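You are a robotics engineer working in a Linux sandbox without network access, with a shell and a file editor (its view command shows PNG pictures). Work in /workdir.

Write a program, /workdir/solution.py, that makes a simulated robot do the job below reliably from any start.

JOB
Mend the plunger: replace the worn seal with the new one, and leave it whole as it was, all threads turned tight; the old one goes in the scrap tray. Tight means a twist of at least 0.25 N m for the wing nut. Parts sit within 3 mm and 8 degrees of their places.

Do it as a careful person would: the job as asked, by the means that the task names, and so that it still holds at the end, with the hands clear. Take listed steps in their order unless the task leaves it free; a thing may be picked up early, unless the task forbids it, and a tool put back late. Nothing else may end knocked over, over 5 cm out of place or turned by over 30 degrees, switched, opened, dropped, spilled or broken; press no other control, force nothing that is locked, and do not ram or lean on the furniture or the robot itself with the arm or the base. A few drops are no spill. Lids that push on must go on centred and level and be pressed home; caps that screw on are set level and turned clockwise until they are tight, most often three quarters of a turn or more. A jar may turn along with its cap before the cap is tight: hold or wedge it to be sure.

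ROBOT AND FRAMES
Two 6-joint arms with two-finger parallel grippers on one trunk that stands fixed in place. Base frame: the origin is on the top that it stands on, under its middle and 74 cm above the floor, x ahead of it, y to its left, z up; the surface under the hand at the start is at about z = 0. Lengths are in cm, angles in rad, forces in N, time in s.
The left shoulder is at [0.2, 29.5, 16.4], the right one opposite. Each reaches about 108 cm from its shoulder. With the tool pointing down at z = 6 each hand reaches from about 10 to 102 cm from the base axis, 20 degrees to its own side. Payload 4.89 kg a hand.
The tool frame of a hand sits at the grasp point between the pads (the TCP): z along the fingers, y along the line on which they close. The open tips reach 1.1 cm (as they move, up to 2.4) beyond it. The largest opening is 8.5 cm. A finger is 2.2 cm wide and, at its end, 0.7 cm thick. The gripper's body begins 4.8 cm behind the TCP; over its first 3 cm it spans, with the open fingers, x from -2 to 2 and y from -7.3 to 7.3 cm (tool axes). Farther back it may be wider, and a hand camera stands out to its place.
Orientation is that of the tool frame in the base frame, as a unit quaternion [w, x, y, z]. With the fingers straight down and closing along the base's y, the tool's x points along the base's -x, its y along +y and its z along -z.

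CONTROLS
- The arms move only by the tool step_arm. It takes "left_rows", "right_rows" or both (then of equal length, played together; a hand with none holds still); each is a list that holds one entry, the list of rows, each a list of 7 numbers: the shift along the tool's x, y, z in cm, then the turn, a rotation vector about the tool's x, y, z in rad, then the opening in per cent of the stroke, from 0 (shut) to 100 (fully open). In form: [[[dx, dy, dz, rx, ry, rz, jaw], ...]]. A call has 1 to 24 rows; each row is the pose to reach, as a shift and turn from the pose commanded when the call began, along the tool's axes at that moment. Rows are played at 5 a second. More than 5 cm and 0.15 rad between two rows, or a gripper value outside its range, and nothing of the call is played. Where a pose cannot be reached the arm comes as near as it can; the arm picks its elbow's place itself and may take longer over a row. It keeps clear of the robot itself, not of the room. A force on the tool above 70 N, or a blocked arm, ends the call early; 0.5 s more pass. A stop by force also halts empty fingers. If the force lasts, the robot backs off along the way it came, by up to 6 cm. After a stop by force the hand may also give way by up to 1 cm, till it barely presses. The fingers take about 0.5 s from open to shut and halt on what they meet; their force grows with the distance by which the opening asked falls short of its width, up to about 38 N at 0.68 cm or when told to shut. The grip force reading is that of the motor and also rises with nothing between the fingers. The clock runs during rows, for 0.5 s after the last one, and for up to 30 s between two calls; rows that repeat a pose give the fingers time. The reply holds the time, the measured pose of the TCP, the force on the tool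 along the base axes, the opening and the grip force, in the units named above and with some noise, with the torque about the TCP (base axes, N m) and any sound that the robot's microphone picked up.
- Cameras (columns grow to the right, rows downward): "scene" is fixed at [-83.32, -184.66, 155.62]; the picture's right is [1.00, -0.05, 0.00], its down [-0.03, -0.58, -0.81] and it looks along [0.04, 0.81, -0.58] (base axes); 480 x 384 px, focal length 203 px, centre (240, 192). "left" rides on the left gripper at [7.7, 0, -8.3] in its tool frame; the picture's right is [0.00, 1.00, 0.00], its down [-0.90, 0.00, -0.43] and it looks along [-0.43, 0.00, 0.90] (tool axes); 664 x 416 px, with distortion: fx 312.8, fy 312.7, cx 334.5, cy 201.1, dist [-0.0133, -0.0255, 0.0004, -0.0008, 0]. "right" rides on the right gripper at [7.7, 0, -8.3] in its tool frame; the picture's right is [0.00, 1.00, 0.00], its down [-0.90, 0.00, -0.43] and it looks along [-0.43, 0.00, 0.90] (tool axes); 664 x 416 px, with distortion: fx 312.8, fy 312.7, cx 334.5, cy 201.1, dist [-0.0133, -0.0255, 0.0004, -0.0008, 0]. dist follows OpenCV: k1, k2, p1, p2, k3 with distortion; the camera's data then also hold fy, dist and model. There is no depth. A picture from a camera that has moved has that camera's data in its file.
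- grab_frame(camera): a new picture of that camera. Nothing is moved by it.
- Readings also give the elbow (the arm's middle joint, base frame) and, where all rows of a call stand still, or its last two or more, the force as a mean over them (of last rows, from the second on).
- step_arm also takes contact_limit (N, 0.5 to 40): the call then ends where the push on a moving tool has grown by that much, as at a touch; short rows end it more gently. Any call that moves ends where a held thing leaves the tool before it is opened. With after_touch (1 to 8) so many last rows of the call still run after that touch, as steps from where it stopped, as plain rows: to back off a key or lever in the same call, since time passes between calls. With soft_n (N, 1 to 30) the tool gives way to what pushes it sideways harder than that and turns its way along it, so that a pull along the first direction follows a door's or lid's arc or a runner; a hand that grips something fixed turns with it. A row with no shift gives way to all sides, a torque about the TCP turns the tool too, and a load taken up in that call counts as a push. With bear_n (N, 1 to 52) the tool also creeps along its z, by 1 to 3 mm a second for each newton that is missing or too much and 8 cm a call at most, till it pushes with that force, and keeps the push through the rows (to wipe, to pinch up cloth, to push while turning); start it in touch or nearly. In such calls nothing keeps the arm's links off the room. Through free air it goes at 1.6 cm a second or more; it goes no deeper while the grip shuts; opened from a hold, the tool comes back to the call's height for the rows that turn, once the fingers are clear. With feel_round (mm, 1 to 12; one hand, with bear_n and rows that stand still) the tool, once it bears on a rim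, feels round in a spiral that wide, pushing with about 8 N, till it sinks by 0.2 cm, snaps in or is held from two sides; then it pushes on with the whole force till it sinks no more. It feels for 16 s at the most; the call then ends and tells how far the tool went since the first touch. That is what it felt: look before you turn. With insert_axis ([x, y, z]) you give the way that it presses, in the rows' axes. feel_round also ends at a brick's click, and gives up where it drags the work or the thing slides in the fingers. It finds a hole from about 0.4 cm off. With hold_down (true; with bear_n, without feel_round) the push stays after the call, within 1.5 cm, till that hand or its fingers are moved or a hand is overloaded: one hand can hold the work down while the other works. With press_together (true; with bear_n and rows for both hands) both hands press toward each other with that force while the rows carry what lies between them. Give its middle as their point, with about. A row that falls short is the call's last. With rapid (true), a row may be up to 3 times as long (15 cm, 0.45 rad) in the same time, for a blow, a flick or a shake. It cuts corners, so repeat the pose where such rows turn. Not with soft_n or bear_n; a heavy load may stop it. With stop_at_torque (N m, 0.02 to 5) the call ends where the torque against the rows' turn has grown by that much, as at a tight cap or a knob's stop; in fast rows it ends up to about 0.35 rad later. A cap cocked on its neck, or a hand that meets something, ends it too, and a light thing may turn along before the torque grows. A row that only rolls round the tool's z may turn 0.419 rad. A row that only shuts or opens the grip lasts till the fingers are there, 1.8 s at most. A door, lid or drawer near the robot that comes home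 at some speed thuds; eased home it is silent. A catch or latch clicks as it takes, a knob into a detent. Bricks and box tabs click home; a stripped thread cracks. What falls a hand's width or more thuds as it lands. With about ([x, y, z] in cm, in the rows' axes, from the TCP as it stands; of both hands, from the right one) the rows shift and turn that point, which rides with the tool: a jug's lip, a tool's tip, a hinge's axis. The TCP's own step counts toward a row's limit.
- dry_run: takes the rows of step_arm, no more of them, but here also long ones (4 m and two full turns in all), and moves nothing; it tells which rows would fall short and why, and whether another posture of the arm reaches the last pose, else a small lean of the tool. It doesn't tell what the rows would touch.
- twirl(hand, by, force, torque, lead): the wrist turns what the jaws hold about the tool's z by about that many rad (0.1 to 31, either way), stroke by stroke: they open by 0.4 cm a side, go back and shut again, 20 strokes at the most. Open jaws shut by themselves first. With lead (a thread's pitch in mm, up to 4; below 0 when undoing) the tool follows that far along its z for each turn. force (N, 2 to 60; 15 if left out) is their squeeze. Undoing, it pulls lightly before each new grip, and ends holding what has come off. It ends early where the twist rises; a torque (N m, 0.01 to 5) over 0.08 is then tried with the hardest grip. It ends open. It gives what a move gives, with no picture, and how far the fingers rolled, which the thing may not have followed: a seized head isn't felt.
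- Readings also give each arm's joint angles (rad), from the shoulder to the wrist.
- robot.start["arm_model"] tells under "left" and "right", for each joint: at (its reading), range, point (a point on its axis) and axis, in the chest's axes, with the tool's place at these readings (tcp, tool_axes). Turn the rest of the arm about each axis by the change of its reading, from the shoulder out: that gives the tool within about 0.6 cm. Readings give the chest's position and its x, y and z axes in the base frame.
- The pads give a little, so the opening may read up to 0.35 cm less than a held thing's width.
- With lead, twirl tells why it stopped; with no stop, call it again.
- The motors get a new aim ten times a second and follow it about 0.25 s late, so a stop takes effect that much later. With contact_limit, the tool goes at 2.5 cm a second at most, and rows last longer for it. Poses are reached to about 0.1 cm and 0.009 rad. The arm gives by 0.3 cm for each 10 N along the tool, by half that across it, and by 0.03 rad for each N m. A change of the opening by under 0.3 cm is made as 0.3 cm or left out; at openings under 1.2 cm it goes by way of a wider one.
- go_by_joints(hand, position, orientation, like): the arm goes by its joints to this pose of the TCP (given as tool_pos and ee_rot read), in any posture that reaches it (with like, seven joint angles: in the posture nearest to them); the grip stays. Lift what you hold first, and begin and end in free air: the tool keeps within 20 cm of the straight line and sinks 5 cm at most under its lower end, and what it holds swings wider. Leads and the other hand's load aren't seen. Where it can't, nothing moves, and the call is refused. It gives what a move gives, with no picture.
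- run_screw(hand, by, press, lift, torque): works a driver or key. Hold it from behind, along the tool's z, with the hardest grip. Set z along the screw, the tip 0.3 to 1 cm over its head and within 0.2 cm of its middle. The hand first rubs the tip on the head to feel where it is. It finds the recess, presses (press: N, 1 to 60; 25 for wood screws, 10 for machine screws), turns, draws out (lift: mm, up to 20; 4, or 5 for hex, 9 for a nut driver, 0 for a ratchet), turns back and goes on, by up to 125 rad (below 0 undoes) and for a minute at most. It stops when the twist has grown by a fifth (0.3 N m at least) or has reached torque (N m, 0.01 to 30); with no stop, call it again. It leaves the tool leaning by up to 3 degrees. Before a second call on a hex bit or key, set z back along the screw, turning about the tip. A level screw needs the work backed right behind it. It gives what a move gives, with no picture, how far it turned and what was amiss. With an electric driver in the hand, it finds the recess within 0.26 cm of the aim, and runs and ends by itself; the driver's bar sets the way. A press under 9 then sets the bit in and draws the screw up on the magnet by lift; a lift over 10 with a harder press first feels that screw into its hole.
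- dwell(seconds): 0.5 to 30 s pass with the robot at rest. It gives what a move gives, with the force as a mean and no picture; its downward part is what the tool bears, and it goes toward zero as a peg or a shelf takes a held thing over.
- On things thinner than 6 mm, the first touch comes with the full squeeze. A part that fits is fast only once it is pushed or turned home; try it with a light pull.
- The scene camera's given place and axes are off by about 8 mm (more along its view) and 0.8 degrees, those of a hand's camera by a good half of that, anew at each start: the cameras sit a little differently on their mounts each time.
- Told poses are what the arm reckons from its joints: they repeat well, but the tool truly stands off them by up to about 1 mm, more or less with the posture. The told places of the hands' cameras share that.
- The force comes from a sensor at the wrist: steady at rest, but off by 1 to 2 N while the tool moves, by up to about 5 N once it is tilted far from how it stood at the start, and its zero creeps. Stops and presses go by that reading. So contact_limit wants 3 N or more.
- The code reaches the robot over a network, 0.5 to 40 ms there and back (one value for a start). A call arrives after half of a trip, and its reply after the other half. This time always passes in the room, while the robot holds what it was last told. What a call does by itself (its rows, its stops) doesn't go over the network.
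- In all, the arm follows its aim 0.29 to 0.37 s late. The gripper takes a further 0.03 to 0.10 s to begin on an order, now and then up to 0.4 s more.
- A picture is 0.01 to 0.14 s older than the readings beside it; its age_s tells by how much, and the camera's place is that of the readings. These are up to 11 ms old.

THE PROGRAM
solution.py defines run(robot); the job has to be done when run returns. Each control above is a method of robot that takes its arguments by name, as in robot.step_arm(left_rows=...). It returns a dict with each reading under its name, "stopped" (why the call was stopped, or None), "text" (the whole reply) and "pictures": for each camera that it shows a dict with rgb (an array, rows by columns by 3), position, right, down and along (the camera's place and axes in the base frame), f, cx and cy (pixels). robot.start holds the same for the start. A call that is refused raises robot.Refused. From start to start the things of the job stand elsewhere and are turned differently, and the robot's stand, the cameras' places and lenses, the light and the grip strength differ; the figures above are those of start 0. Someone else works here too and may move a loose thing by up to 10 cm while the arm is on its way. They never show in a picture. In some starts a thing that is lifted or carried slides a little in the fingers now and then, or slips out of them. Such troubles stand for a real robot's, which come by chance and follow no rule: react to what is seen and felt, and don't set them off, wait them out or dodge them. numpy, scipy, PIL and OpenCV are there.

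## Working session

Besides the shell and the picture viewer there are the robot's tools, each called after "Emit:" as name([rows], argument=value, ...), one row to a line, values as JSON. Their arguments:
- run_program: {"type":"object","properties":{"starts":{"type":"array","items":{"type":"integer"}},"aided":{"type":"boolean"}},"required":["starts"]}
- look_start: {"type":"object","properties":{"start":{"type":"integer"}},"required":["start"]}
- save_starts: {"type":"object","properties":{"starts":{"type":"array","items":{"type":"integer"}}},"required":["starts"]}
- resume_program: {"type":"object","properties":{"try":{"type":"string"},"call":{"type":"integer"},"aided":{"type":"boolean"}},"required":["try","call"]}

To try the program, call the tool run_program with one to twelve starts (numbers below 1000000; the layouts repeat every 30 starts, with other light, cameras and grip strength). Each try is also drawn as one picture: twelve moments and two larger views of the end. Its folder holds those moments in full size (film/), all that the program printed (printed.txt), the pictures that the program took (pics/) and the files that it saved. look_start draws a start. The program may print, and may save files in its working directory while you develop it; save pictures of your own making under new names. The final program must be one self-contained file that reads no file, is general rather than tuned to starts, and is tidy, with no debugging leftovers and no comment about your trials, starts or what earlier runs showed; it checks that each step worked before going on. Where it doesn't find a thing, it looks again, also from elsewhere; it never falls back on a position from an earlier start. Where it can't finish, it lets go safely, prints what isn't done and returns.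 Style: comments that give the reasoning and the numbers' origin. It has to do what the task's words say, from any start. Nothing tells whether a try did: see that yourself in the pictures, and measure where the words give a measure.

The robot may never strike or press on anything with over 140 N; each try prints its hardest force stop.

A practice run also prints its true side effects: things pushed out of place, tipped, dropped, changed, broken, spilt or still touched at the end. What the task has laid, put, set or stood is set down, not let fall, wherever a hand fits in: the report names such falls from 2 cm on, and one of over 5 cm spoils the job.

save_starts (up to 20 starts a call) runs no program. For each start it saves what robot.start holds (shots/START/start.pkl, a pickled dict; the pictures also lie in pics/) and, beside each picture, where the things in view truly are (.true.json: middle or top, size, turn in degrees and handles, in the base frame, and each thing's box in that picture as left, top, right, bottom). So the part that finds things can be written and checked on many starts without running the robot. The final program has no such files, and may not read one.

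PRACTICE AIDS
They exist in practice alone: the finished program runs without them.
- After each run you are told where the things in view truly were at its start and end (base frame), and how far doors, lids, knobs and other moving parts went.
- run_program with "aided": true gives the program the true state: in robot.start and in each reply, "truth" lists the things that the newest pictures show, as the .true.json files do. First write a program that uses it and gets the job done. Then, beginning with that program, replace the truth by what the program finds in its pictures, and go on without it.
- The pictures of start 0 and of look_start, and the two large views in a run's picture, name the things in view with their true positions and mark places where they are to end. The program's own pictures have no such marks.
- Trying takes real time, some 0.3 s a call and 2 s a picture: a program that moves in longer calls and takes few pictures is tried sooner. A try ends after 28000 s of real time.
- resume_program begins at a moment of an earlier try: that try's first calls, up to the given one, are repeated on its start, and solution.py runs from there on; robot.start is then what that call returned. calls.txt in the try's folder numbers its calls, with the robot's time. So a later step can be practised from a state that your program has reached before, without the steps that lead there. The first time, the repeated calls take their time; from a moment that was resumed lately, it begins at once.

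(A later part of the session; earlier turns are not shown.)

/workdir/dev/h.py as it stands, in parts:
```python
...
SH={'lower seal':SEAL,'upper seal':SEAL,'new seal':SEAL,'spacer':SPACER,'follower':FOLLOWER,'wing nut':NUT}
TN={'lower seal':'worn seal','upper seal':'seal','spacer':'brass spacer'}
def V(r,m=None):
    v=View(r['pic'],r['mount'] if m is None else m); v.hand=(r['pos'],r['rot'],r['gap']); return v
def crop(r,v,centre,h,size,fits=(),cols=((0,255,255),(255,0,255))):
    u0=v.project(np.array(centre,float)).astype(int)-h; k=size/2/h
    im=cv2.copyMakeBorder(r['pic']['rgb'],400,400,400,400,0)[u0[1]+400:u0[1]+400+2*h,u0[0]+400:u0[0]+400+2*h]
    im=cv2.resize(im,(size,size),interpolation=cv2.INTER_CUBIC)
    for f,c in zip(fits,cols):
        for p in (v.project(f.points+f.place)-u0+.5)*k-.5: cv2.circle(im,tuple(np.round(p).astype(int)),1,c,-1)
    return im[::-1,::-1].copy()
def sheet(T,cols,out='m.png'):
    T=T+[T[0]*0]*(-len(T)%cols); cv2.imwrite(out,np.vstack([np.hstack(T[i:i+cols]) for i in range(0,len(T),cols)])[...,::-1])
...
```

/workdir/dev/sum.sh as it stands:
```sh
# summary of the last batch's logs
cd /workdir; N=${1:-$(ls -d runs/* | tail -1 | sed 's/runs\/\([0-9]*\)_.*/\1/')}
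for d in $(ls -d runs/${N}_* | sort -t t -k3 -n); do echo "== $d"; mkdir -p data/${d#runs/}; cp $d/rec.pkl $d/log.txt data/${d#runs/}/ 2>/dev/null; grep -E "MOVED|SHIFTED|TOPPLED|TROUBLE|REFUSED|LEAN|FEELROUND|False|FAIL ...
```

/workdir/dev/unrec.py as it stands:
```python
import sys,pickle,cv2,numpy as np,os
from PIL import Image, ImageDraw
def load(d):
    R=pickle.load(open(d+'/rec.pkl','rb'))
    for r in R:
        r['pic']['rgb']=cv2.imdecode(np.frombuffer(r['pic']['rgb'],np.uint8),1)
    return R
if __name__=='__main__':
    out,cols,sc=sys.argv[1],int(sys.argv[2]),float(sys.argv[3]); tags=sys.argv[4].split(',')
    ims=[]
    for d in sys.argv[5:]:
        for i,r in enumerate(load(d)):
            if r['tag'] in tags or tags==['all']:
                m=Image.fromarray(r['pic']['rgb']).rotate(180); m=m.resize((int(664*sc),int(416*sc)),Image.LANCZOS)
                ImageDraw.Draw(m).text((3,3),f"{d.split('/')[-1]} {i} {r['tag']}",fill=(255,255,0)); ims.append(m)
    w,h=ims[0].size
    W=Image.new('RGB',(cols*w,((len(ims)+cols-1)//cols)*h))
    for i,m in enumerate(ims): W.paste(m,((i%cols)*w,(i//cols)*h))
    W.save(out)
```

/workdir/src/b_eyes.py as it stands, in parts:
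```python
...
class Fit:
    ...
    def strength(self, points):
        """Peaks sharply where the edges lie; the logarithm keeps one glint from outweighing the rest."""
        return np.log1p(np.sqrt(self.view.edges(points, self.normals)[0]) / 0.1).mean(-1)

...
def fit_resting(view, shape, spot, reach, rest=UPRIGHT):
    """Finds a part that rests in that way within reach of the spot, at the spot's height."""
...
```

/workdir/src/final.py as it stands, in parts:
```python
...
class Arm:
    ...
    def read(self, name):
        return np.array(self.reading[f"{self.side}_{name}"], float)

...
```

```bash
cd /workdir; sh dev/sum.sh 028 10 0 >/dev/null; grep -v "dry:" runs/028_start1/log.txt | cut -c1-150 | sed -n '8,$p' | grep -v "approach" | cut -c1-135
```

```text
[92 193]   stop: row 7 (right hand): the held thing left the tool [23.27, -1.06, 20.58] [0.5, 0.2, -0.3] gap 1.19 heard: thud
[92 193] back_off 
[92 193] recover wing nut
[93 195] search 
[97 201]   see wing nut True [14.93 -4.58 -0.  ] tilt 180 m 0.80 w 0.78 TOPPLED pic 8 err [0.03 0.12] true tilt 180
[102 214]   see wing nut True [14.93 -4.49 -0.  ] tilt 180 m 0.75 w 0.64 TOPPLED pic 9 err [0.03 0.21] true tilt 180
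[102 214] take_off follower
[113 242]   NOTE drop follower [42.   1.5  0. ] -0.8
[114 244]   stop:  [43.22, 2.74, 16.01] [-0.5, 1.0, 0.4] gap 8.53 heard: thud
[114 244] recover follower
[115 245] search 
[119 250]   see follower False  pic 10 true ([34.5, -6.0, 1.8], 107)
[122 254]   see follower False  pic 11 true ([34.5, -6.0, 1.8], 107)
[125 258]   see follower True [34.58 -5.88 -0.  ] tilt 107 m 0.63 w 0.56 TOPPLED pic 12 err [0.08 0.12] true tilt 107
[129 267]   see follower True [34.6  -5.95 -0.  ] tilt 107 m 0.71 w 0.58 TOPPLED pic 13 err [0.1  0.05] true tilt 107
[129 267] take_off upper seal
[141 295]   NOTE drop upper seal [42.   1.5  0. ] -0.5
[142 296]   stop:  [42.73, 1.91, 15.39] [-0.5, 1.1, -0.1] gap 8.53 heard: thud
[142 296] recover upper seal
[143 297] search 
[147 301]   see upper seal True [37.4  -1.69  0.  ] tilt 0 m 0.88 w 0.85  pic 14 err [0.2  0.11] true tilt 0
[151 312]   see upper seal True [37.34 -1.72  0.  ] tilt 0 m 0.85 w 0.83  pic 15 err [0.14 0.08] true tilt 0
[151 312] take_off spacer
[163 340]   NOTE drop spacer [30. 12.  0.] -0.5
[164 341]   stop:  [30.75, 12.68, 16.23] [-0.7, 0.7, 0.5] gap 8.53 heard: thud
[164 341] recover spacer
[165 342] search 
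[169 347]   see spacer True [23.68  1.86  0.  ] tilt 0 m 0.94 w 0.93  pic 16 err [0.07 0.06] true tilt 180
[173 353]   see spacer True [23.71  1.85  0.  ] tilt 0 m 0.85 w 0.84  pic 17 err [0.11 0.05] true tilt 180
[173 353] take_off lower seal
[182 378] scrap lower seal
[189 393]   stop: row 10 touch [36.88, 31.27, 3.03] [0.1, -0.9, 0.5] gap 5.13
[191 396] pick_up new seal
[196 409]   see new seal True [ 24.17 -16.66   0.  ] tilt 0 m 0.84 w 0.81  pic 19 err [0.07 0.04] true tilt 0
[200 418] put_on new seal
[208 439]   stop: row 15 touch [30.07, -1.93, 9.25] [0.2, 0.0, 0.0] gap 5.2
[210 443] pick_up spacer
[214 449]   see spacer True [23.68  1.83  0.  ] tilt 0 m 0.86 w 0.84  pic 20 err [0.08 0.03] true tilt 180
[218 457]   stop: row 5 (right hand): the held thing left the tool [23.7, 1.86, 7.71] [1.1, 0.1, -0.5] gap 3.13
[218 457] TROUBLE in pick_up the right arm did not get to [23.7  1.8  7.7] [23.7   1.86  7.71]
[218 457] back_off 
[218 457] recover spacer
[219 459] search 
[223 463]   see spacer True [23.78  2.68  0.  ] tilt 0 m 0.96 w 0.96  pic 21 err [0.18 0.88] true tilt 180
[227 470]   see spacer True [23.79  2.7   0.  ] tilt 0 m 0.85 w 0.84  pic 22 err [0.19 0.9 ] true tilt 180
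[227 470] pick_up spacer
[229 470]   see spacer True [23.79  2.7   0.  ] tilt 0 m 0.86 w 0.85  pic 23 err [0.19 0.9 ] true tilt 180
[233 481] put_on spacer
[241 502]   stop: row 16 touch [30.08, -1.9, 10.69] [0.6, -0.1, -2.5] gap 4.05
[243 506] pick_up upper seal
[247 514]   see upper seal True [37.31 -1.74  0.  ] tilt 0 m 0.84 w 0.81  pic 24 err [0.11 0.06] true tilt 0
[251 524] put_on upper seal
[259 542]   stop: row 15 touch [30.1, -1.87, 12.29] [0.6, -0.8, 0.1] gap 5.13
[261 546] pick_up follower
[265 553]   see follower True [34.63 -5.93 -0.  ] tilt 107 m 0.68 w 0.48 TOPPLED pic 25 err [0.13 0.07] true tilt 107
[268 561]   NOTE odd grip None 2.58
[269 562] lay_down follower
[274 572]   stop: row 10 touch [41.85, 1.65, 2.71] [0.6, -0.7, 0.2] gap 2.58
[276 576] pick_up follower
[280 584]   see follower True [41.87  1.02 -0.  ] tilt 107 m 0.71 w 0.62 TOPPLED pic 26 err [0.07 0.12] true tilt 107
[283 592]   NOTE odd grip None 4.05
[284 594] lay_down follower
[289 606]   stop: row 11 touch [31.65, 13.05, 2.26] [-0.1, 1.3, -1.1] gap 4.05
[291 610] pick_up follower
[295 616]   see follower True [30.4 12.3  0. ] tilt 0 m 0.86 w 0.84  pic 27 err [0.1 0.1] true tilt 0
[299 625] put_on follower
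[307 644]   stop: row 15 touch [30.06, -1.94, 13.93] [0.8, -1.1, 0.1] gap 2.99
[309 647] pick_up wing nut
[313 655]   see wing nut True [14.91 -4.48  0.  ] tilt 180 m 0.73 w 0.66 TOPPLED pic 28 err [0.01 0.22] true tilt 180
[316 665]   NOTE odd grip None 5.61
[317 667] lay_down wing nut
[322 680]   stop: row 10 touch [18.5, 5.4, 2.01] [0.0, -0.3, -0.2] gap 5.61
[324 684] pick_up wing nut
[328 691]   see wing nut True [17.55  3.7  -0.  ] tilt 119 m 0.67 w 0.61 TOPPLED pic 29 err [0.15 0.1 ] true tilt 119
[331 701]   NOTE odd grip None 5.61
[332 703] lay_down wing nut
[336 713]   stop: row 9 touch [31.36, 12.82, 2.02] [-0.1, 0.0, -0.3] gap 5.61
[338 717] pick_up wing nut
[342 724]   see wing nut True [31.7  13.64  0.  ] tilt 0 m 0.72 w 0.65 SHIFTED pic 30 err [0.1  0.04] true tilt 0
[346 736]   see wing nut True [31.72 13.67  0.  ] tilt 0 m 0.71 w 0.68  pic 31 err [0.12 0.07] true tilt 0
[350 747] start_nut wing nut
[356 758]   stop: row 5 touch [30.04, -2.03, 16.45] [0.2, -3.4, -2.1] gap 2.24
[361 769] do_up_nut 
[411 896]   stop: row 5 (right hand): the torque grew by the amount asked [30.02, -1.98, 15.46] [0.5, -0.4, -0.1] gap 2.24
[413 899]   NOTE nut height before tighten 12.87
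[413 899] tighten 
[420 909]   stop: row 19 (right hand): the torque grew by the amount asked [30.04, -1.97, 15.59] [0.0, -0.4, -0.3] gap 3.6
[420 909]   twist -0.6 1.265 0.01
[421 910]   twist -0.015 1.25 0.18
[422 912]   twist -0.015 1.235 0.28
[423 913]   twist -0.015 1.22 0.35
[424 915]   twist -0.015 1.205 0.4
[425 916]   twist 0.3 1.505 -0.01
[426 918] inspect 
[430 924] search 
[434 930]   see lower seal True [36.85 31.29  0.4 ] tilt 0 m 0.91 w 0.90  pic 35 err [0.05 0.09] true tilt 0
[434 930] END []
```

```bash
cd /workdir; grep -v "dry:" runs/028_start7/log.txt | cut -c1-150 | sed -n '8,$p' | grep -E "drop|heard|see |odd|TROUBLE|twist|put_on|start_nut|FEELR" | cut -c1-135; ls runs/028_start1; grep -n -i "drop" runs/028_start1/*.txt | grep -v log.txt | cut -c1-200 | head
```

```text
[93 191]   NOTE drop wing nut [36.  0.  0.] -0.8
[94 192]   stop:  [36.47, 0.68, 14.71] [-0.1, 1.0, 1.7] gap 8.47 heard: thud
[99 199]   see wing nut True [33.19 -5.96  0.  ] tilt 90 m 0.68 w 0.60 TOPPLED pic 8 err [0.09 0.14] true tilt 90
[104 215]   see wing nut True [33.27 -5.97  0.  ] tilt 90 m 0.59 w 0.54 TOPPLED pic 9 err [0.17 0.13] true tilt 90
[122 248]   NOTE drop follower [24.  6.  0.] -0.8
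[123 249]   stop:  [24.89, 7.56, 16.12] [0.0, 1.4, 1.3] gap 8.51 heard: thud
[128 256]   see follower True [ 37.6  -18.29   0.  ] tilt 180 m 0.52 w 0.19 TOPPLED pic 10 err [ 18.2  -16.39] true tilt 107
[128 256]   see follower False  pic 10 true ([19.4, -1.9, 1.8], 107)
[131 264]   see follower False  pic 11 true ([19.4, -1.9, 1.8], 107)
[134 268]   see follower False  pic 12 true ([19.4, -1.9, 1.8], 107)
[137 272]   see follower True [19.45 -1.8  -0.  ] tilt 107 m 0.64 w 0.56 TOPPLED pic 13 err [0.05 0.1 ] true tilt 107
[141 280]   see follower True [19.49 -1.86 -0.  ] tilt 107 m 0.66 w 0.48 TOPPLED pic 14 err [0.09 0.04] true tilt 107
[154 311]   NOTE drop upper seal [ 28.5 -21.    0. ] -0.8
[155 312]   stop:  [28.81, -22.1, 15.58] [0.5, -2.8, -2.2] gap 8.51 heard: thud
[160 320]   see upper seal True [ 26.01 -18.65   0.  ] tilt 0 m 0.86 w 0.85  pic 15 err [0.01 0.15] true tilt 180
[164 329]   see upper seal True [ 26.02 -18.68  -0.  ] tilt 180 m 0.80 w 0.76 TOPPLED pic 16 err [0.02 0.12] true tilt 180
[173 340]   see upper seal True [ 26.04 -18.63  -0.  ] tilt 0 m 0.59 w 0.56  pic 17 err [0.04 0.17] true tilt 180
[185 371]   NOTE drop spacer [39.  3.  0.] -1.0
[186 373]   stop:  [39.96, 4.63, 15.81] [0.4, 1.3, 1.2] gap 8.51 heard: thud
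[191 380]   see spacer False  pic 18 true ([37.9, 1.3, 1.4], 0)
[194 382]   see spacer False  pic 19 true ([37.9, 1.3, 1.4], 0)
[197 385]   see spacer True [37.99  1.35  0.  ] tilt 0 m 0.94 w 0.90  pic 20 err [0.09 0.05] true tilt 0
[201 392]   see spacer True [38.05  1.34  0.  ] tilt 0 m 0.87 w 0.86  pic 21 err [0.15 0.04] true tilt 0
[224 446]   see new seal True [  9.59 -16.24   0.  ] tilt 0 m 0.84 w 0.82  pic 23 err [0.09 0.16] true tilt 0
[228 455] put_on new seal
[242 487]   see spacer True [38.04  1.32  0.  ] tilt 0 m 0.86 w 0.85  pic 24 err [0.14 0.02] true tilt 0
[246 496] put_on spacer
[260 528]   see upper seal True [ 26.01 -18.71  -0.  ] tilt 180 m 0.81 w 0.78 TOPPLED pic 25 err [0.01 0.09] true tilt 180
[268 536]   see upper seal True [ 26.04 -18.63  -0.  ] tilt 0 m 0.59 w 0.57  pic 26 err [0.04 0.17] true tilt 180
[271 544]   NOTE odd grip None 5.17
[295 588]   see upper seal True [39.02  3.19 -0.  ] tilt 180 m 0.80 w 0.79 TOPPLED pic 27 err [ 0.12 -0.01] true tilt 180
[299 596]   see upper seal True [39.01  3.21 -0.  ] tilt 180 m 0.80 w 0.77 TOPPLED pic 28 err [0.11 0.01] true tilt 180
[302 604]   NOTE odd grip None 5.17
[321 633]   see upper seal True [ 10.48 -10.62   0.  ] tilt 0 m 0.90 w 0.89 SHIFTED pic 29 err [0.08 0.08] true tilt 0
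[325 643]   see upper seal True [ 10.47 -10.63   0.  ] tilt 0 m 0.83 w 0.82  pic 30 err [0.07 0.07] true tilt 0
[329 652] put_on upper seal
[343 682]   see follower True [19.52 -1.87 -0.  ] tilt 107 m 0.69 w 0.49 TOPPLED pic 31 err [0.12 0.03] true tilt 107
[346 689]   NOTE odd grip None 2.6
[360 710]   see follower True [ 13.88 -10.86   0.  ] tilt 107 m 0.67 w 0.56 TOPPLED pic 32 err [0.08 0.14] true tilt 107
[364 717]   see follower True [ 13.88 -10.83   0.  ] tilt 107 m 0.87 w 0.85 TOPPLED pic 33 err [0.08 0.17] true tilt 107
[367 724]   NOTE odd grip None 4.05
[381 754]   see follower True [14.83  7.82  0.  ] tilt 0 m 0.84 w 0.83  pic 34 err [0.13 0.12] true tilt 0
[385 763] put_on follower
[400 797]   see wing nut True [33.26 -5.98 -0.  ] tilt 90 m 0.55 w 0.50 TOPPLED pic 35 err [0.16 0.12] true tilt 90
[403 807]   NOTE odd grip None 2.0
[417 837]   see wing nut True [14.53  8.   -0.  ] tilt 90 m 0.64 w 0.60 TOPPLED pic 36 err [0.13 0.1 ] true tilt 90
[420 843]   see wing nut True [14.47  8.02 -0.  ] tilt 90 m 0.67 w 0.65 TOPPLED pic 37 err [0.07 0.12] true tilt 90
[423 853]   NOTE odd grip None 5.52
[435 875]   see wing nut True [14.92 16.82 -0.  ] tilt 119 m 0.63 w 0.56 SHIFTED pic 38 err [0.12 0.12] true tilt 119
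[438 881]   see wing nut True [14.95 16.84 -0.  ] tilt 119 m 0.67 w 0.61 TOPPLED pic 39 err [0.15 0.14] true tilt 119
[441 891]   NOTE odd grip None 5.61
[453 912]   see wing nut True [30.83  1.77  0.  ] tilt 119 m 0.68 w 0.60 SHIFTED pic 40 err [0.13 0.07] true tilt 119
[456 922]   NOTE odd grip None 5.61
[470 946]   see wing nut True [43.67 16.86 -0.  ] tilt 90 m 0.71 w 0.63 TOPPLED pic 41 err [0.07 0.06] true tilt 90
[473 955]   NOTE odd grip None 5.52
[488 986]   see wing nut True [19.19 25.39 -0.  ] tilt 0 m 0.73 w 0.67 SHIFTED pic 42 err [0.09 0.09] true tilt 0
[491 993]   see wing nut True [19.2  25.39 -0.  ] tilt 0 m 0.78 w 0.62  pic 43 err [0.1  0.09] true tilt 0
[495 1004] start_nut wing nut
[565 1166]   twist -0.6 0.953 -0.01
[566 1168]   twist -0.015 0.938 0.08
[567 1169]   twist -0.6 0.932 -0.01
[568 1170]   twist -0.015 0.917 0.12
[569 1172]   twist -0.015 0.902 -0.02
[570 1174]   twist -0.6 0.836 0.0
[571 1175]   twist -0.015 0.821 0.13
[572 1177]   twist -0.015 0.806 0.0
[573 1178]   twist -0.574 0.801 0.03
[574 1180]   twist -0.015 0.786 0.18
[575 1181]   twist -0.015 0.771 0.31
[576 1183]   twist -0.015 0.756 0.73
[577 1184]   twist 0.3 1.033 -0.02
[586 1196]   see lower seal True [30.59 19.15  0.4 ] tilt 0 m 0.93 w 0.92  pic 47 err [0.09 0.05] true tilt 0
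calls.txt
calls_dev.txt
film
film.png
log.txt
pics
printed.txt
rec.pkl
solution.py
```

```bash
cd /workdir; for n in 18 11; do echo == $n; grep -v "dry:" runs/028_start$n/log.txt | cut -c1-150 | sed -n '8,$p' | grep -E "drop|heard|see |odd|TROUBLE|twist|put_on|start_nut|FEELR|None" | cut -c1-135 | head -24; done; grep -v "dry:" runs/028_start18/log.txt | tail -12 | cut -c1-200
```

```text
== 18
[97 188]   NOTE drop wing nut [ 30.  -10.5   0. ] 0.65
[98 190]   stop:  [30.02, -11.22, 14.82] [0.1, -1.1, -2.3] gap 8.52 heard: thud
[103 198]   see wing nut False  pic 8 true ([26.1, -6.6, 1.2], 90)
[106 200]   see wing nut True [25.92 -6.62 -0.  ] tilt 90 m 0.64 w 0.60 TOPPLED pic 9 err [-0.18 -0.02] true tilt 90
[111 216]   see wing nut True [26.04 -6.62 -0.  ] tilt 90 m 0.67 w 0.58 TOPPLED pic 10 err [-0.06 -0.02] true tilt 90
[123 247]   NOTE drop follower [27.  16.5  0. ] -0.8
[124 248]   stop:  [27.51, 18.29, 16.13] [-1.6, 1.9, 2.5] gap 8.52 heard: thud
[129 256]   see follower False  pic 11 true ([21.0, 3.5, 1.3], 180)
[132 259]   see follower False  pic 12 true ([21.0, 3.5, 1.3], 180)
[135 264]   see follower False  pic 13 true ([21.0, 3.5, 1.3], 180)
[138 268]   see follower True [29.86 34.09  0.4 ] tilt 107 m 0.55 w -0.51 TOPPLED pic 14 err [ 8.86 30.59] true tilt 180
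[142 278]   see follower False  pic 15 true ([21.0, 3.5, 1.3], 180)
[142 278]   see follower False  pic 15 true ([21.0, 3.5, 1.3], 180)
[146 288]   see follower False  pic 16 true ([21.0, 3.5, 1.3], 180)
[150 294]   see follower False  pic 17 true ([21.0, 3.5, 1.3], 180)
[154 300]   see follower False  pic 18 true ([21.0, 3.5, 1.3], 180)
[158 307]   see follower False  pic 19 true ([21.0, 3.5, 1.3], 180)
[162 314]   see follower False  pic 20 true ([21.0, 3.5, 1.3], 180)
[166 321]   see follower False  pic 21 true ([21.0, 3.5, 1.3], 180)
[166 321] TROUBLE in search the follower was not found [ 16.78 -14.04  39.08]
[171 330]   see follower False  pic 22 true ([21.0, 3.5, 1.3], 180)
[174 333]   see follower False  pic 23 true ([21.0, 3.5, 1.3], 180)
[177 338]   see follower False  pic 24 true ([21.0, 3.5, 1.3], 180)
[180 342]   see follower True [29.83 34.14  0.4 ] tilt 107 m 0.51 w -0.36 TOPPLED pic 25 err [ 8.83 30.64] true tilt 180
== 11
[94 196]   NOTE drop wing nut [ 13.5 -10.5   0. ] -0.5
[95 197]   stop:  [12.88, -10.68, 14.99] [0.0, 0.3, 0.6] gap 8.53 heard: thud
[101 210]   see wing nut False  pic 8 true ([18.6, -7.7, 1.4], 180)
[104 213]   see wing nut False  pic 9 true ([18.6, -7.7, 1.4], 180)
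[107 215]   see wing nut True [18.64 -7.81 -0.  ] tilt 180 m 0.72 w 0.70 TOPPLED pic 10 err [ 0.04 -0.11] true tilt 180
[111 224]   see wing nut True [18.71 -7.69 -0.  ] tilt 180 m 0.76 w 0.67 TOPPLED pic 11 err [0.11 0.01] true tilt 180
[122 251]   NOTE drop follower [36. -9.  0.] 0.65
[123 252]   stop:  [35.64, -10.52, 16.23] [-0.9, -0.3, -0.6] gap 8.53 heard: thud
[128 260]   see follower True [36.74 -1.35  0.  ] tilt 0 m 0.77 w 0.63  pic 12 err [-0.06  0.15] true tilt 0
[132 269]   see follower True [36.76 -1.4   0.  ] tilt 0 m 0.85 w 0.83  pic 13 err [-0.04  0.1 ] true tilt 0
[141 295]   FEELROUND 3.0 [0, 0, -1] [24.92, -6.85, 20.35]
[144 301]   NOTE drop upper seal [ 36.  -10.5   0. ] -0.8
[145 302]   stop:  [36.32, -9.38, 15.56] [-0.2, 0.0, 1.9] gap 8.53 heard: thud
[150 309]   see upper seal False  pic 14 true ([34.7, -21.5, 2.4], 0)
[153 312]   see upper seal False  pic 15 true ([34.7, -21.5, 2.4], 0)
[156 315]   see upper seal False  pic 16 true ([34.7, -21.5, 2.4], 0)
[159 318]   see upper seal False  pic 17 true ([34.7, -21.5, 2.4], 0)
[162 322]   see upper seal False  pic 18 true ([34.7, -21.5, 2.4], 0)
[166 328]   see upper seal False  pic 19 true ([34.7, -21.5, 2.4], 0)
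[170 333]   see upper seal True [ 34.91 -22.75   0.  ] tilt 0 m 0.79 w 0.75  pic 20 err [ 0.21 -1.25] true tilt 0
[174 346]   see upper seal False  pic 21 true ([34.7, -21.5, 2.4], 0)
[174 346]   see upper seal False  pic 21 true ([34.7, -21.5, 2.4], 0)
[178 357]   see upper seal False  pic 22 true ([34.7, -21.5, 2.4], 0)
[182 362]   see upper seal False  pic 23 true ([34.7, -21.5, 2.4], 0)
[259 482] TROUBLE in search the follower was not found [30.52 36.2   9.93]
[259 482] back_off 
[259 482] recover follower
[260 484] search 
[270 484] TROUBLE in search the follower was not found [30.52 36.2   9.93]
[270 484] back_off 
[270 484] recover follower
[271 486] search 
[281 486] TROUBLE in search the follower was not found [30.52 36.2   9.93]
[281 486] give_up 
[281 486] back_off 
[282 489] END ['the worn seal is not in the scrap tray', 'the plunger is not rebuilt on the new seal', 'the wing nut is not tightened', 'the last look is lacking']
```

```bash
cd /workdir; printf 'def run(robot):\n    robot.dwell(seconds=1)\n' > solution.py; sed -n '92,94p;113,116p;218,219p' runs/028_start1/calls.txt | cut -c1-160
```

```text
92 192.9 s step_arm
93 194.8 s step_arm
94 194.8 s dry_run
113 242.4 s step_arm
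114 243.8 s step_arm
115 244.9 s step_arm
116 245.0 s dry_run
218 457.4 s step_arm
219 458.9 s step_arm
```

Emit:
resume_program(try="runs/028_start1", call=227, aided=true)

```text
start 1: the program ran to its end; ended at 472 s after 1 calls; force stops 0; side effects: pp nut was dropped, not set down; pp plate was dropped, not set down; pp spacer was dropped, not set down; picture: runs/029_start1/film.png
truly, at the start (base frame, cm): worn seal middle [30.0, -2.0, 7.4], turned -90.0 degrees; scrap tray top [36.9, 31.3, 0.4], turned -89.0 degrees; leaflet middle [55.1, -26.4, 13.3], turned -95.0 degrees; scrap tray middle [36.9, 31.3, 1.2], turned -89.0 degrees
truly, at the end (base frame, cm):
```

Emit:
resume_program(try="runs/028_start1", call=363, aided=true)

```text
start 1: the program ran to its end; ended at 771 s after 1 calls; force stops 0; side effects: pp nut was dropped, not set down; pp plate was dropped, not set down; pp spacer was dropped, not set down; picture: runs/030_start1/film.png
truly, at the start (base frame, cm): worn seal middle [30.0, -2.0, 7.4], turned -90.0 degrees; scrap tray top [36.9, 31.3, 0.4], turned -89.0 degrees; leaflet middle [55.1, -26.4, 13.3], turned -95.0 degrees; scrap tray middle [36.9, 31.3, 1.2], turned -89.0 degrees
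truly, at the end (base frame, cm): new seal middle [29.9, -2.0, 7.4], turned 51.0 degrees; brass spacer middle [30.0, -1.9, 8.4], turned 45.0 degrees; seal middle [30.0, -2.0, 10.6], turned -97.0 degrees; follower middle [41.4, 1.1, 1.8], turned -10.0 degrees; wing nut middle [28.2, 10.5, 0.9], turned 132.0 degrees; scrap tray top [36.9, 31.3, 0.4], turned -89.0 degrees; leaflet middle [55.1, -26.4, 13.3], turned -95.0 degrees; scrap tray middle [36.9, 31.3, 1.2], turned -89.0 degrees
```

Emit:
resume_program(try="runs/028_start1", call=94, aided=true)

```text
start 1: the program ran to its end; ended at 196 s after 1 calls; force stops 0; side effects: none; picture: runs/031_start1/film.png
truly, at the start (base frame, cm): worn seal middle [30.0, -2.0, 7.4], turned -90.0 degrees; scrap tray top [36.9, 31.3, 0.4], turned -89.0 degrees; leaflet middle [55.1, -26.4, 13.3], turned -95.0 degrees; scrap tray middle [36.9, 31.3, 1.2], turned -89.0 degrees
truly, at the end (base frame, cm): new seal middle [24.1, -16.7, 0.8], turned 51.0 degrees; brass spacer middle [30.0, -2.0, 8.4], turned -90.0 degrees; seal middle [30.0, -2.0, 10.6], turned -90.0 degrees; follower middle [30.0, -2.0, 11.5], turned -90.0 degrees; wing nut middle [14.9, -4.7, 1.4], turned -156.0 degrees; worn seal middle [30.0, -2.0, 7.4], turned -90.0 degrees; scrap tray top [36.9, 31.3, 0.4], turned -89.0 degrees; scrap tray middle [36.9, 31.3, 1.2], turned -89.0 degrees; leaflet middle [55.1, -26.4, 13.3], turned -95.0 degrees
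```

Emit:
resume_program(try="runs/028_start1", call=120, aided=true)

```text
start 1: the program ran to its end; ended at 253 s after 1 calls; force stops 0; side effects: none; picture: runs/032_start1/film.png
truly, at the start (base frame, cm): worn seal middle [30.0, -2.0, 7.4], turned -90.0 degrees; scrap tray top [36.9, 31.3, 0.4], turned -89.0 degrees; leaflet middle [55.1, -26.4, 13.3], turned -95.0 degrees; scrap tray middle [36.9, 31.3, 1.2], turned -89.0 degrees
truly, at the end (base frame, cm): new seal middle [24.1, -16.7, 0.8], turned 51.0 degrees; brass spacer middle [30.0, -2.0, 8.4], turned -90.0 degrees; seal middle [30.0, -2.0, 10.6], turned -90.0 degrees; follower middle [34.5, -6.0, 1.8], turned -28.0 degrees; wing nut middle [14.9, -4.7, 1.4], turned -156.0 degrees; worn seal middle [30.0, -2.0, 7.4], turned -90.0 degrees; scrap tray top [36.9, 31.3, 0.4], turned -89.0 degrees; leaflet middle [55.1, -26.4, 13.3], turned -95.0 degrees; scrap tray middle [36.9, 31.3, 1.2], turned -89.0 degrees
```

Emit:
resume_program(try="runs/028_start1", call=172, aided=true)

```text
start 1: the program ran to its end; ended at 355 s after 1 calls; force stops 0; side effects: pp spacer was dropped, not set down; pp plate was dropped, not set down; pp nut was dropped, not set down; picture: runs/033_start1/film.png
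truly, at the start (base frame, cm): worn seal middle [30.0, -2.0, 7.4], turned -90.0 degrees; scrap tray top [36.9, 31.3, 0.4], turned -89.0 degrees; leaflet middle [55.1, -26.4, 13.3], turned -95.0 degrees; scrap tray middle [36.9, 31.3, 1.2], turned -89.0 degrees
truly, at the end (base frame, cm): new seal middle [24.1, -16.7, 0.8], turned 51.0 degrees; brass spacer middle [21.3, -0.9, 1.4], turned -78.0 degrees; seal middle [38.5, -0.5, 0.8], turned -94.0 degrees; wing nut middle [14.9, -4.7, 1.4], turned -156.0 degrees; worn seal middle [30.0, -2.0, 7.4], turned -90.0 degrees; scrap tray top [36.9, 31.3, 0.4], turned -89.0 degrees; scrap tray middle [36.9, 31.3, 1.2], turned -89.0 degrees; leaflet middle [55.1, -26.4, 13.3], turned -95.0 degrees
```

Emit:
resume_program(try="runs/028_start1", call=214, aided=true)

```text
start 1: the program ran to its end; ended at 451 s after 1 calls; force stops 0; side effects: pp spacer was dropped, not set down; pp plate was dropped, not set down; pp nut was dropped, not set down; picture: runs/034_start1/film.png
truly, at the start (base frame, cm): worn seal middle [30.0, -2.0, 7.4], turned -90.0 degrees; scrap tray top [36.9, 31.3, 0.4], turned -89.0 degrees; leaflet middle [55.1, -26.4, 13.3], turned -95.0 degrees; scrap tray middle [36.9, 31.3, 1.2], turned -89.0 degrees
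truly, at the end (base frame, cm): new seal middle [29.9, -2.1, 7.4], turned 50.0 degrees; brass spacer middle [21.3, -0.9, 1.4], turned -78.0 degrees; seal middle [38.5, -0.5, 0.8], turned -94.0 degrees; wing nut middle [14.9, -4.7, 1.4], turned -156.0 degrees; worn seal middle [36.9, 31.2, 1.2], turned -91.0 degrees; scrap tray top [36.9, 31.3, 0.4], turned -89.0 degrees; scrap tray middle [36.9, 31.3, 1.2], turned -89.0 degrees; leaflet middle [55.1, -26.4, 13.3], turned -95.0 degrees
```

```bash
cd /workdir; cat > dev/t21.py <<'EOF'
exec(open('dev/h.py').read())
T=[]
for d,name,idx in (('028_start7','upper seal',(15,16,17,25,27,29,30)),('028_start1','upper seal',(14,15,24))):
    R=load('data/'+d)
    for i in idx:
        r=R[i]; v=V(r); t=[t for t in r['truth'] if t['name']==TN.get(name,name) and 'centre' in t][0]; c=np.array(t['centre'])
        fs=[fit_resting(v,SH[name],c*(1,1,0),1.8,rest) for rest in SH[name].rests]
        print(i,t['tilt'],' | '.join('m%.2f w%.2f n%d s%.2f'%(f.match,f.weakest,len(f.points),f.strength(f.place+f.points)) for f in fs))
        T.append(crop(r,v,c,int(1300/np.linalg.norm(v.eye-c)),240))
sheet(T,5)
EOF
python dev/t21.py; grep -E "^\[2[45][0-9]" runs/028_start18/log.txt | cut -c1-230 | head -12
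```

```text
15 180 m0.86 w0.85 n239 s0.84 | m0.31 w0.15 n134 s0.52 | m0.94 w0.92 n152 s1.03
16 180 m0.54 w0.51 n231 s0.56 | m0.22 w0.17 n138 s0.36 | m0.80 w0.76 n149 s0.79
17 180 m0.59 w0.56 n216 s0.65 | m0.32 w0.22 n228 s0.50 | m0.71 w0.65 n148 s0.91
25 180 m0.51 w0.47 n231 s0.51 | m0.04 w0.02 n74 s0.22 | m0.81 w0.77 n148 s0.75
27 180 m0.48 w0.45 n230 s0.50 | m0.01 w-0.06 n74 s0.26 | m0.80 w0.79 n148 s0.74
29 0 m0.90 w0.89 n227 s0.76 | m-0.03 w-0.10 n132 s0.23 | m0.87 w0.87 n113 s0.65
30 0 m0.83 w0.82 n230 s0.73 | m0.26 w0.22 n138 s0.39 | m0.66 w0.64 n147 s0.61
14 0 m0.85 w0.81 n235 s0.87 | m0.33 w0.07 n167 s0.64 | m0.84 w0.80 n152 s0.75
15 0 m0.85 w0.82 n230 s0.86 | m0.25 w0.03 n132 s0.53 | m0.70 w0.68 n148 s0.79
24 0 m0.84 w0.81 n230 s0.87 | m0.25 w0.19 n132 s0.53 | m0.68 w0.64 n147 s0.80
[241 475]   approach (array([30.07, 34.6 ,  3.1 ]), 1.31, -0.25, 5.1) LEAN
[242 475]   see follower False  pic 40 true ([21.0, 3.5, 1.3], 180)
[242 475]   see follower False  pic 40 true ([21.0, 3.5, 1.3], 180)
[243 475]   dry: right hand would fall short: row 1, 2 (row 1: joint 3 at its end (1 is at the shoulder); short by 7.5 cm and 0.0 rad; another posture of the arm reach
[244 475]   dry: right hand would fall short: row 1, 2, 3 (row 1: joint 3 at its end (1 is at the shoulder); short by 8.3 cm and 0.0 rad; another posture of the arm re
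[245 475]   dry: right hand would fall short: row 1, 2, 3 (row 1: joint 3 at its end (1 is at the shoulder); short by 6.7 cm and 0.0 rad; another posture of the arm re
[246 475]   dry: right hand would fall short: row 1, 2, 3 (row 1: joint 3 at its end (1 is at the shoulder); short by 6.3 cm and 0.0 rad; another posture of the arm re
[247 475]   dry: right hand would fall short: row 1, 2, 3 (row 1: joint 3 at its end (1 is at the shoulder); short by 8.3 cm and 0.0 rad; another posture of the arm re
[248 475]   dry: right hand would fall short: row 1, 2, 3 (row 1: joint 3 at its end (1 is at the shoulder); short by 6.1 cm and 0.0 rad; another posture of the arm re
[248 475] TROUBLE in search the follower was not found [30.52 36.2   9.93]
[248 475] back_off 
[248 475] recover follower
```

View /workdir/m.png

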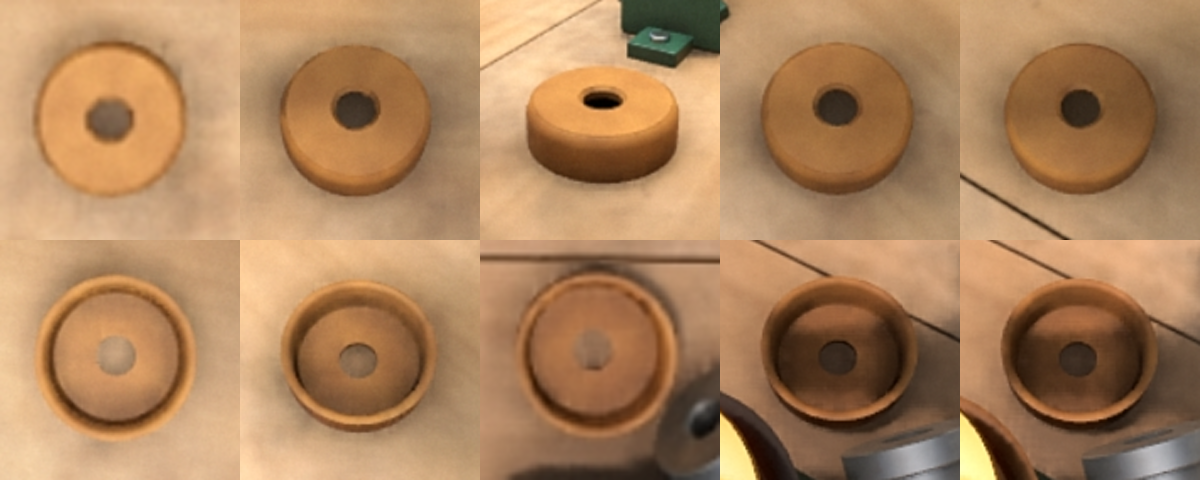

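```bash
cd /workdir; grep -v "dry:" runs/028_start7/log.txt | awk -F'[][ ]' '$2>=396 && $2<=492' | grep -E "approach|see|odd" | cut -c1-130; grep -c dry: runs/028_start7/log.txt; grep -v "dry:" runs/028_start7/log.txt | awk -F'[][ ]' '$2>=556 && $2<=578' | cut -c1-150
```

```text
[399 797]   approach (array([33.06, -6.08,  2.74]), 3.4, 0.25, 4.7) LEAN
[400 797]   see wing nut True [33.26 -5.98 -0.  ] tilt 90 m 0.55 w 0.50 TOPPLED pic 35 err [0.16 0.12] true tilt 90
[403 807]   NOTE odd grip None 2.0
[409 820]   approach (array([15.09,  8.08,  3.17]), 1.31, 0.0, 3.6) 
[416 837]   approach (array([14.23,  7.61,  2.17]), -0.16, 0.0, 7.2) 
[417 837]   see wing nut True [14.53  8.   -0.  ] tilt 90 m 0.64 w 0.60 TOPPLED pic 36 err [0.13 0.1 ] true tilt 90
[419 843]   approach (array([13.4 ,  8.57,  2.38]), -0.47, -0.25, 7.2) LEAN
[420 843]   see wing nut True [14.47  8.02 -0.  ] tilt 90 m 0.67 w 0.65 TOPPLED pic 37 err [0.07 0.12] true tilt 90
[423 853]   NOTE odd grip None 5.52
[427 860]   approach (array([16.46, 17.98,  3.56]), 0.52, -1.0, 7.1) LEAN
[434 875]   approach (array([15.84, 17.62,  2.17]), 0.53, 0.0, 7.2) 
[435 875]   see wing nut True [14.92 16.82 -0.  ] tilt 119 m 0.63 w 0.56 SHIFTED pic 38 err [0.12 0.12] true tilt 119
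[437 881]   approach (array([14.28, 16.53,  2.17]), 0.43, 0.0, 7.2) 
[438 881]   see wing nut True [14.95 16.84 -0.  ] tilt 119 m 0.67 w 0.61 TOPPLED pic 39 err [0.15 0.14] true tilt 119
[441 891]   NOTE odd grip None 5.61
[445 898]   approach (array([31.89,  3.66,  2.88]), 1.05, -1.0, 7.2) LEAN
[452 912]   approach (array([31.18,  2.33,  2.46]), 1.05, -0.5, 7.2) LEAN
[453 912]   see wing nut True [30.83  1.77  0.  ] tilt 119 m 0.68 w 0.60 SHIFTED pic 40 err [0.13 0.07] true tilt 119
[456 922]   NOTE odd grip None 5.61
[462 930]   approach (array([42.76, 16.98,  2.44]), 2.62, -1.0, 7.2) LEAN
[469 946]   approach (array([44.21, 16.14,  2.17]), 2.67, 0.0, 7.2) 
[470 946]   see wing nut True [43.67 16.86 -0.  ] tilt 90 m 0.71 w 0.63 TOPPLED pic 41 err [0.07 0.06] true tilt 90
[473 955]   NOTE odd grip None 5.52
[480 968]   approach (array([18.5 , 25.37,  3.08]), -0.26, -1.0, 7.1) LEAN
[487 986]   approach (array([18.  , 25.55,  2.64]), 1.3, 0.0, 3.9) 
[488 986]   see wing nut True [19.19 25.39 -0.  ] tilt 0 m 0.73 w 0.67 SHIFTED pic 42 err [0.09 0.09] true tilt 0
[490 993]   approach (array([19.19, 25.39,  2.64]), 1.1, 0.0, 3.9) 
[491 993]   see wing nut True [19.2  25.39 -0.  ] tilt 0 m 0.78 w 0.62  pic 43 err [0.1  0.09] true tilt 0
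35
[556 1153]   stop: row 3 (right hand): the torque grew by the amount asked [25.06, -6.96, 15.45] [-0.2, -0.6, -0.4] gap 2.2
[558 1156]   NOTE nut height before tighten 12.87
[558 1156] tighten 
[562 1158]   approach (array([25.06, -6.94, 15.61]), 1.48, 0.0, 3.6) 
[565 1166]   stop: row 20 (right hand): the torque grew by the amount asked [25.03, -6.93, 15.59] [-0.5, -0.2, 0.1] gap 3.63
[565 1166]   twist -0.6 0.953 -0.01
[566 1168]   twist -0.015 0.938 0.08
[567 1169]   stop: row 3 (right hand): the torque grew by the amount asked [25.03, -6.93, 15.59] [-0.3, -0.5, 0.0] gap 3.63
[567 1169]   twist -0.6 0.932 -0.01
[568 1170]   twist -0.015 0.917 0.12
[569 1172]   twist -0.015 0.902 -0.02
[570 1174]   stop: row 5 (right hand): the torque grew by the amount asked [25.03, -6.93, 15.6] [0.1, -0.3, -0.8] gap 3.67
[570 1174]   twist -0.6 0.836 0.0
[571 1175]   twist -0.015 0.821 0.13
[572 1177]   twist -0.015 0.806 0.0
[573 1178]   stop: row 2 (right hand): the torque grew by the amount asked [25.03, -6.93, 15.6] [-0.1, -0.4, -0.1] gap 3.63
[573 1178]   twist -0.574 0.801 0.03
[574 1180]   twist -0.015 0.786 0.18
[575 1181]   twist -0.015 0.771 0.31
[576 1183]   twist -0.015 0.756 0.73
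[577 1184]   stop: row 2 (right hand): the held thing left the tool [25.03, -6.92, 15.62] [-0.6, -0.3, -0.4] gap 3.63
[577 1184]   twist 0.3 1.033 -0.02
[578 1186] inspect 
```

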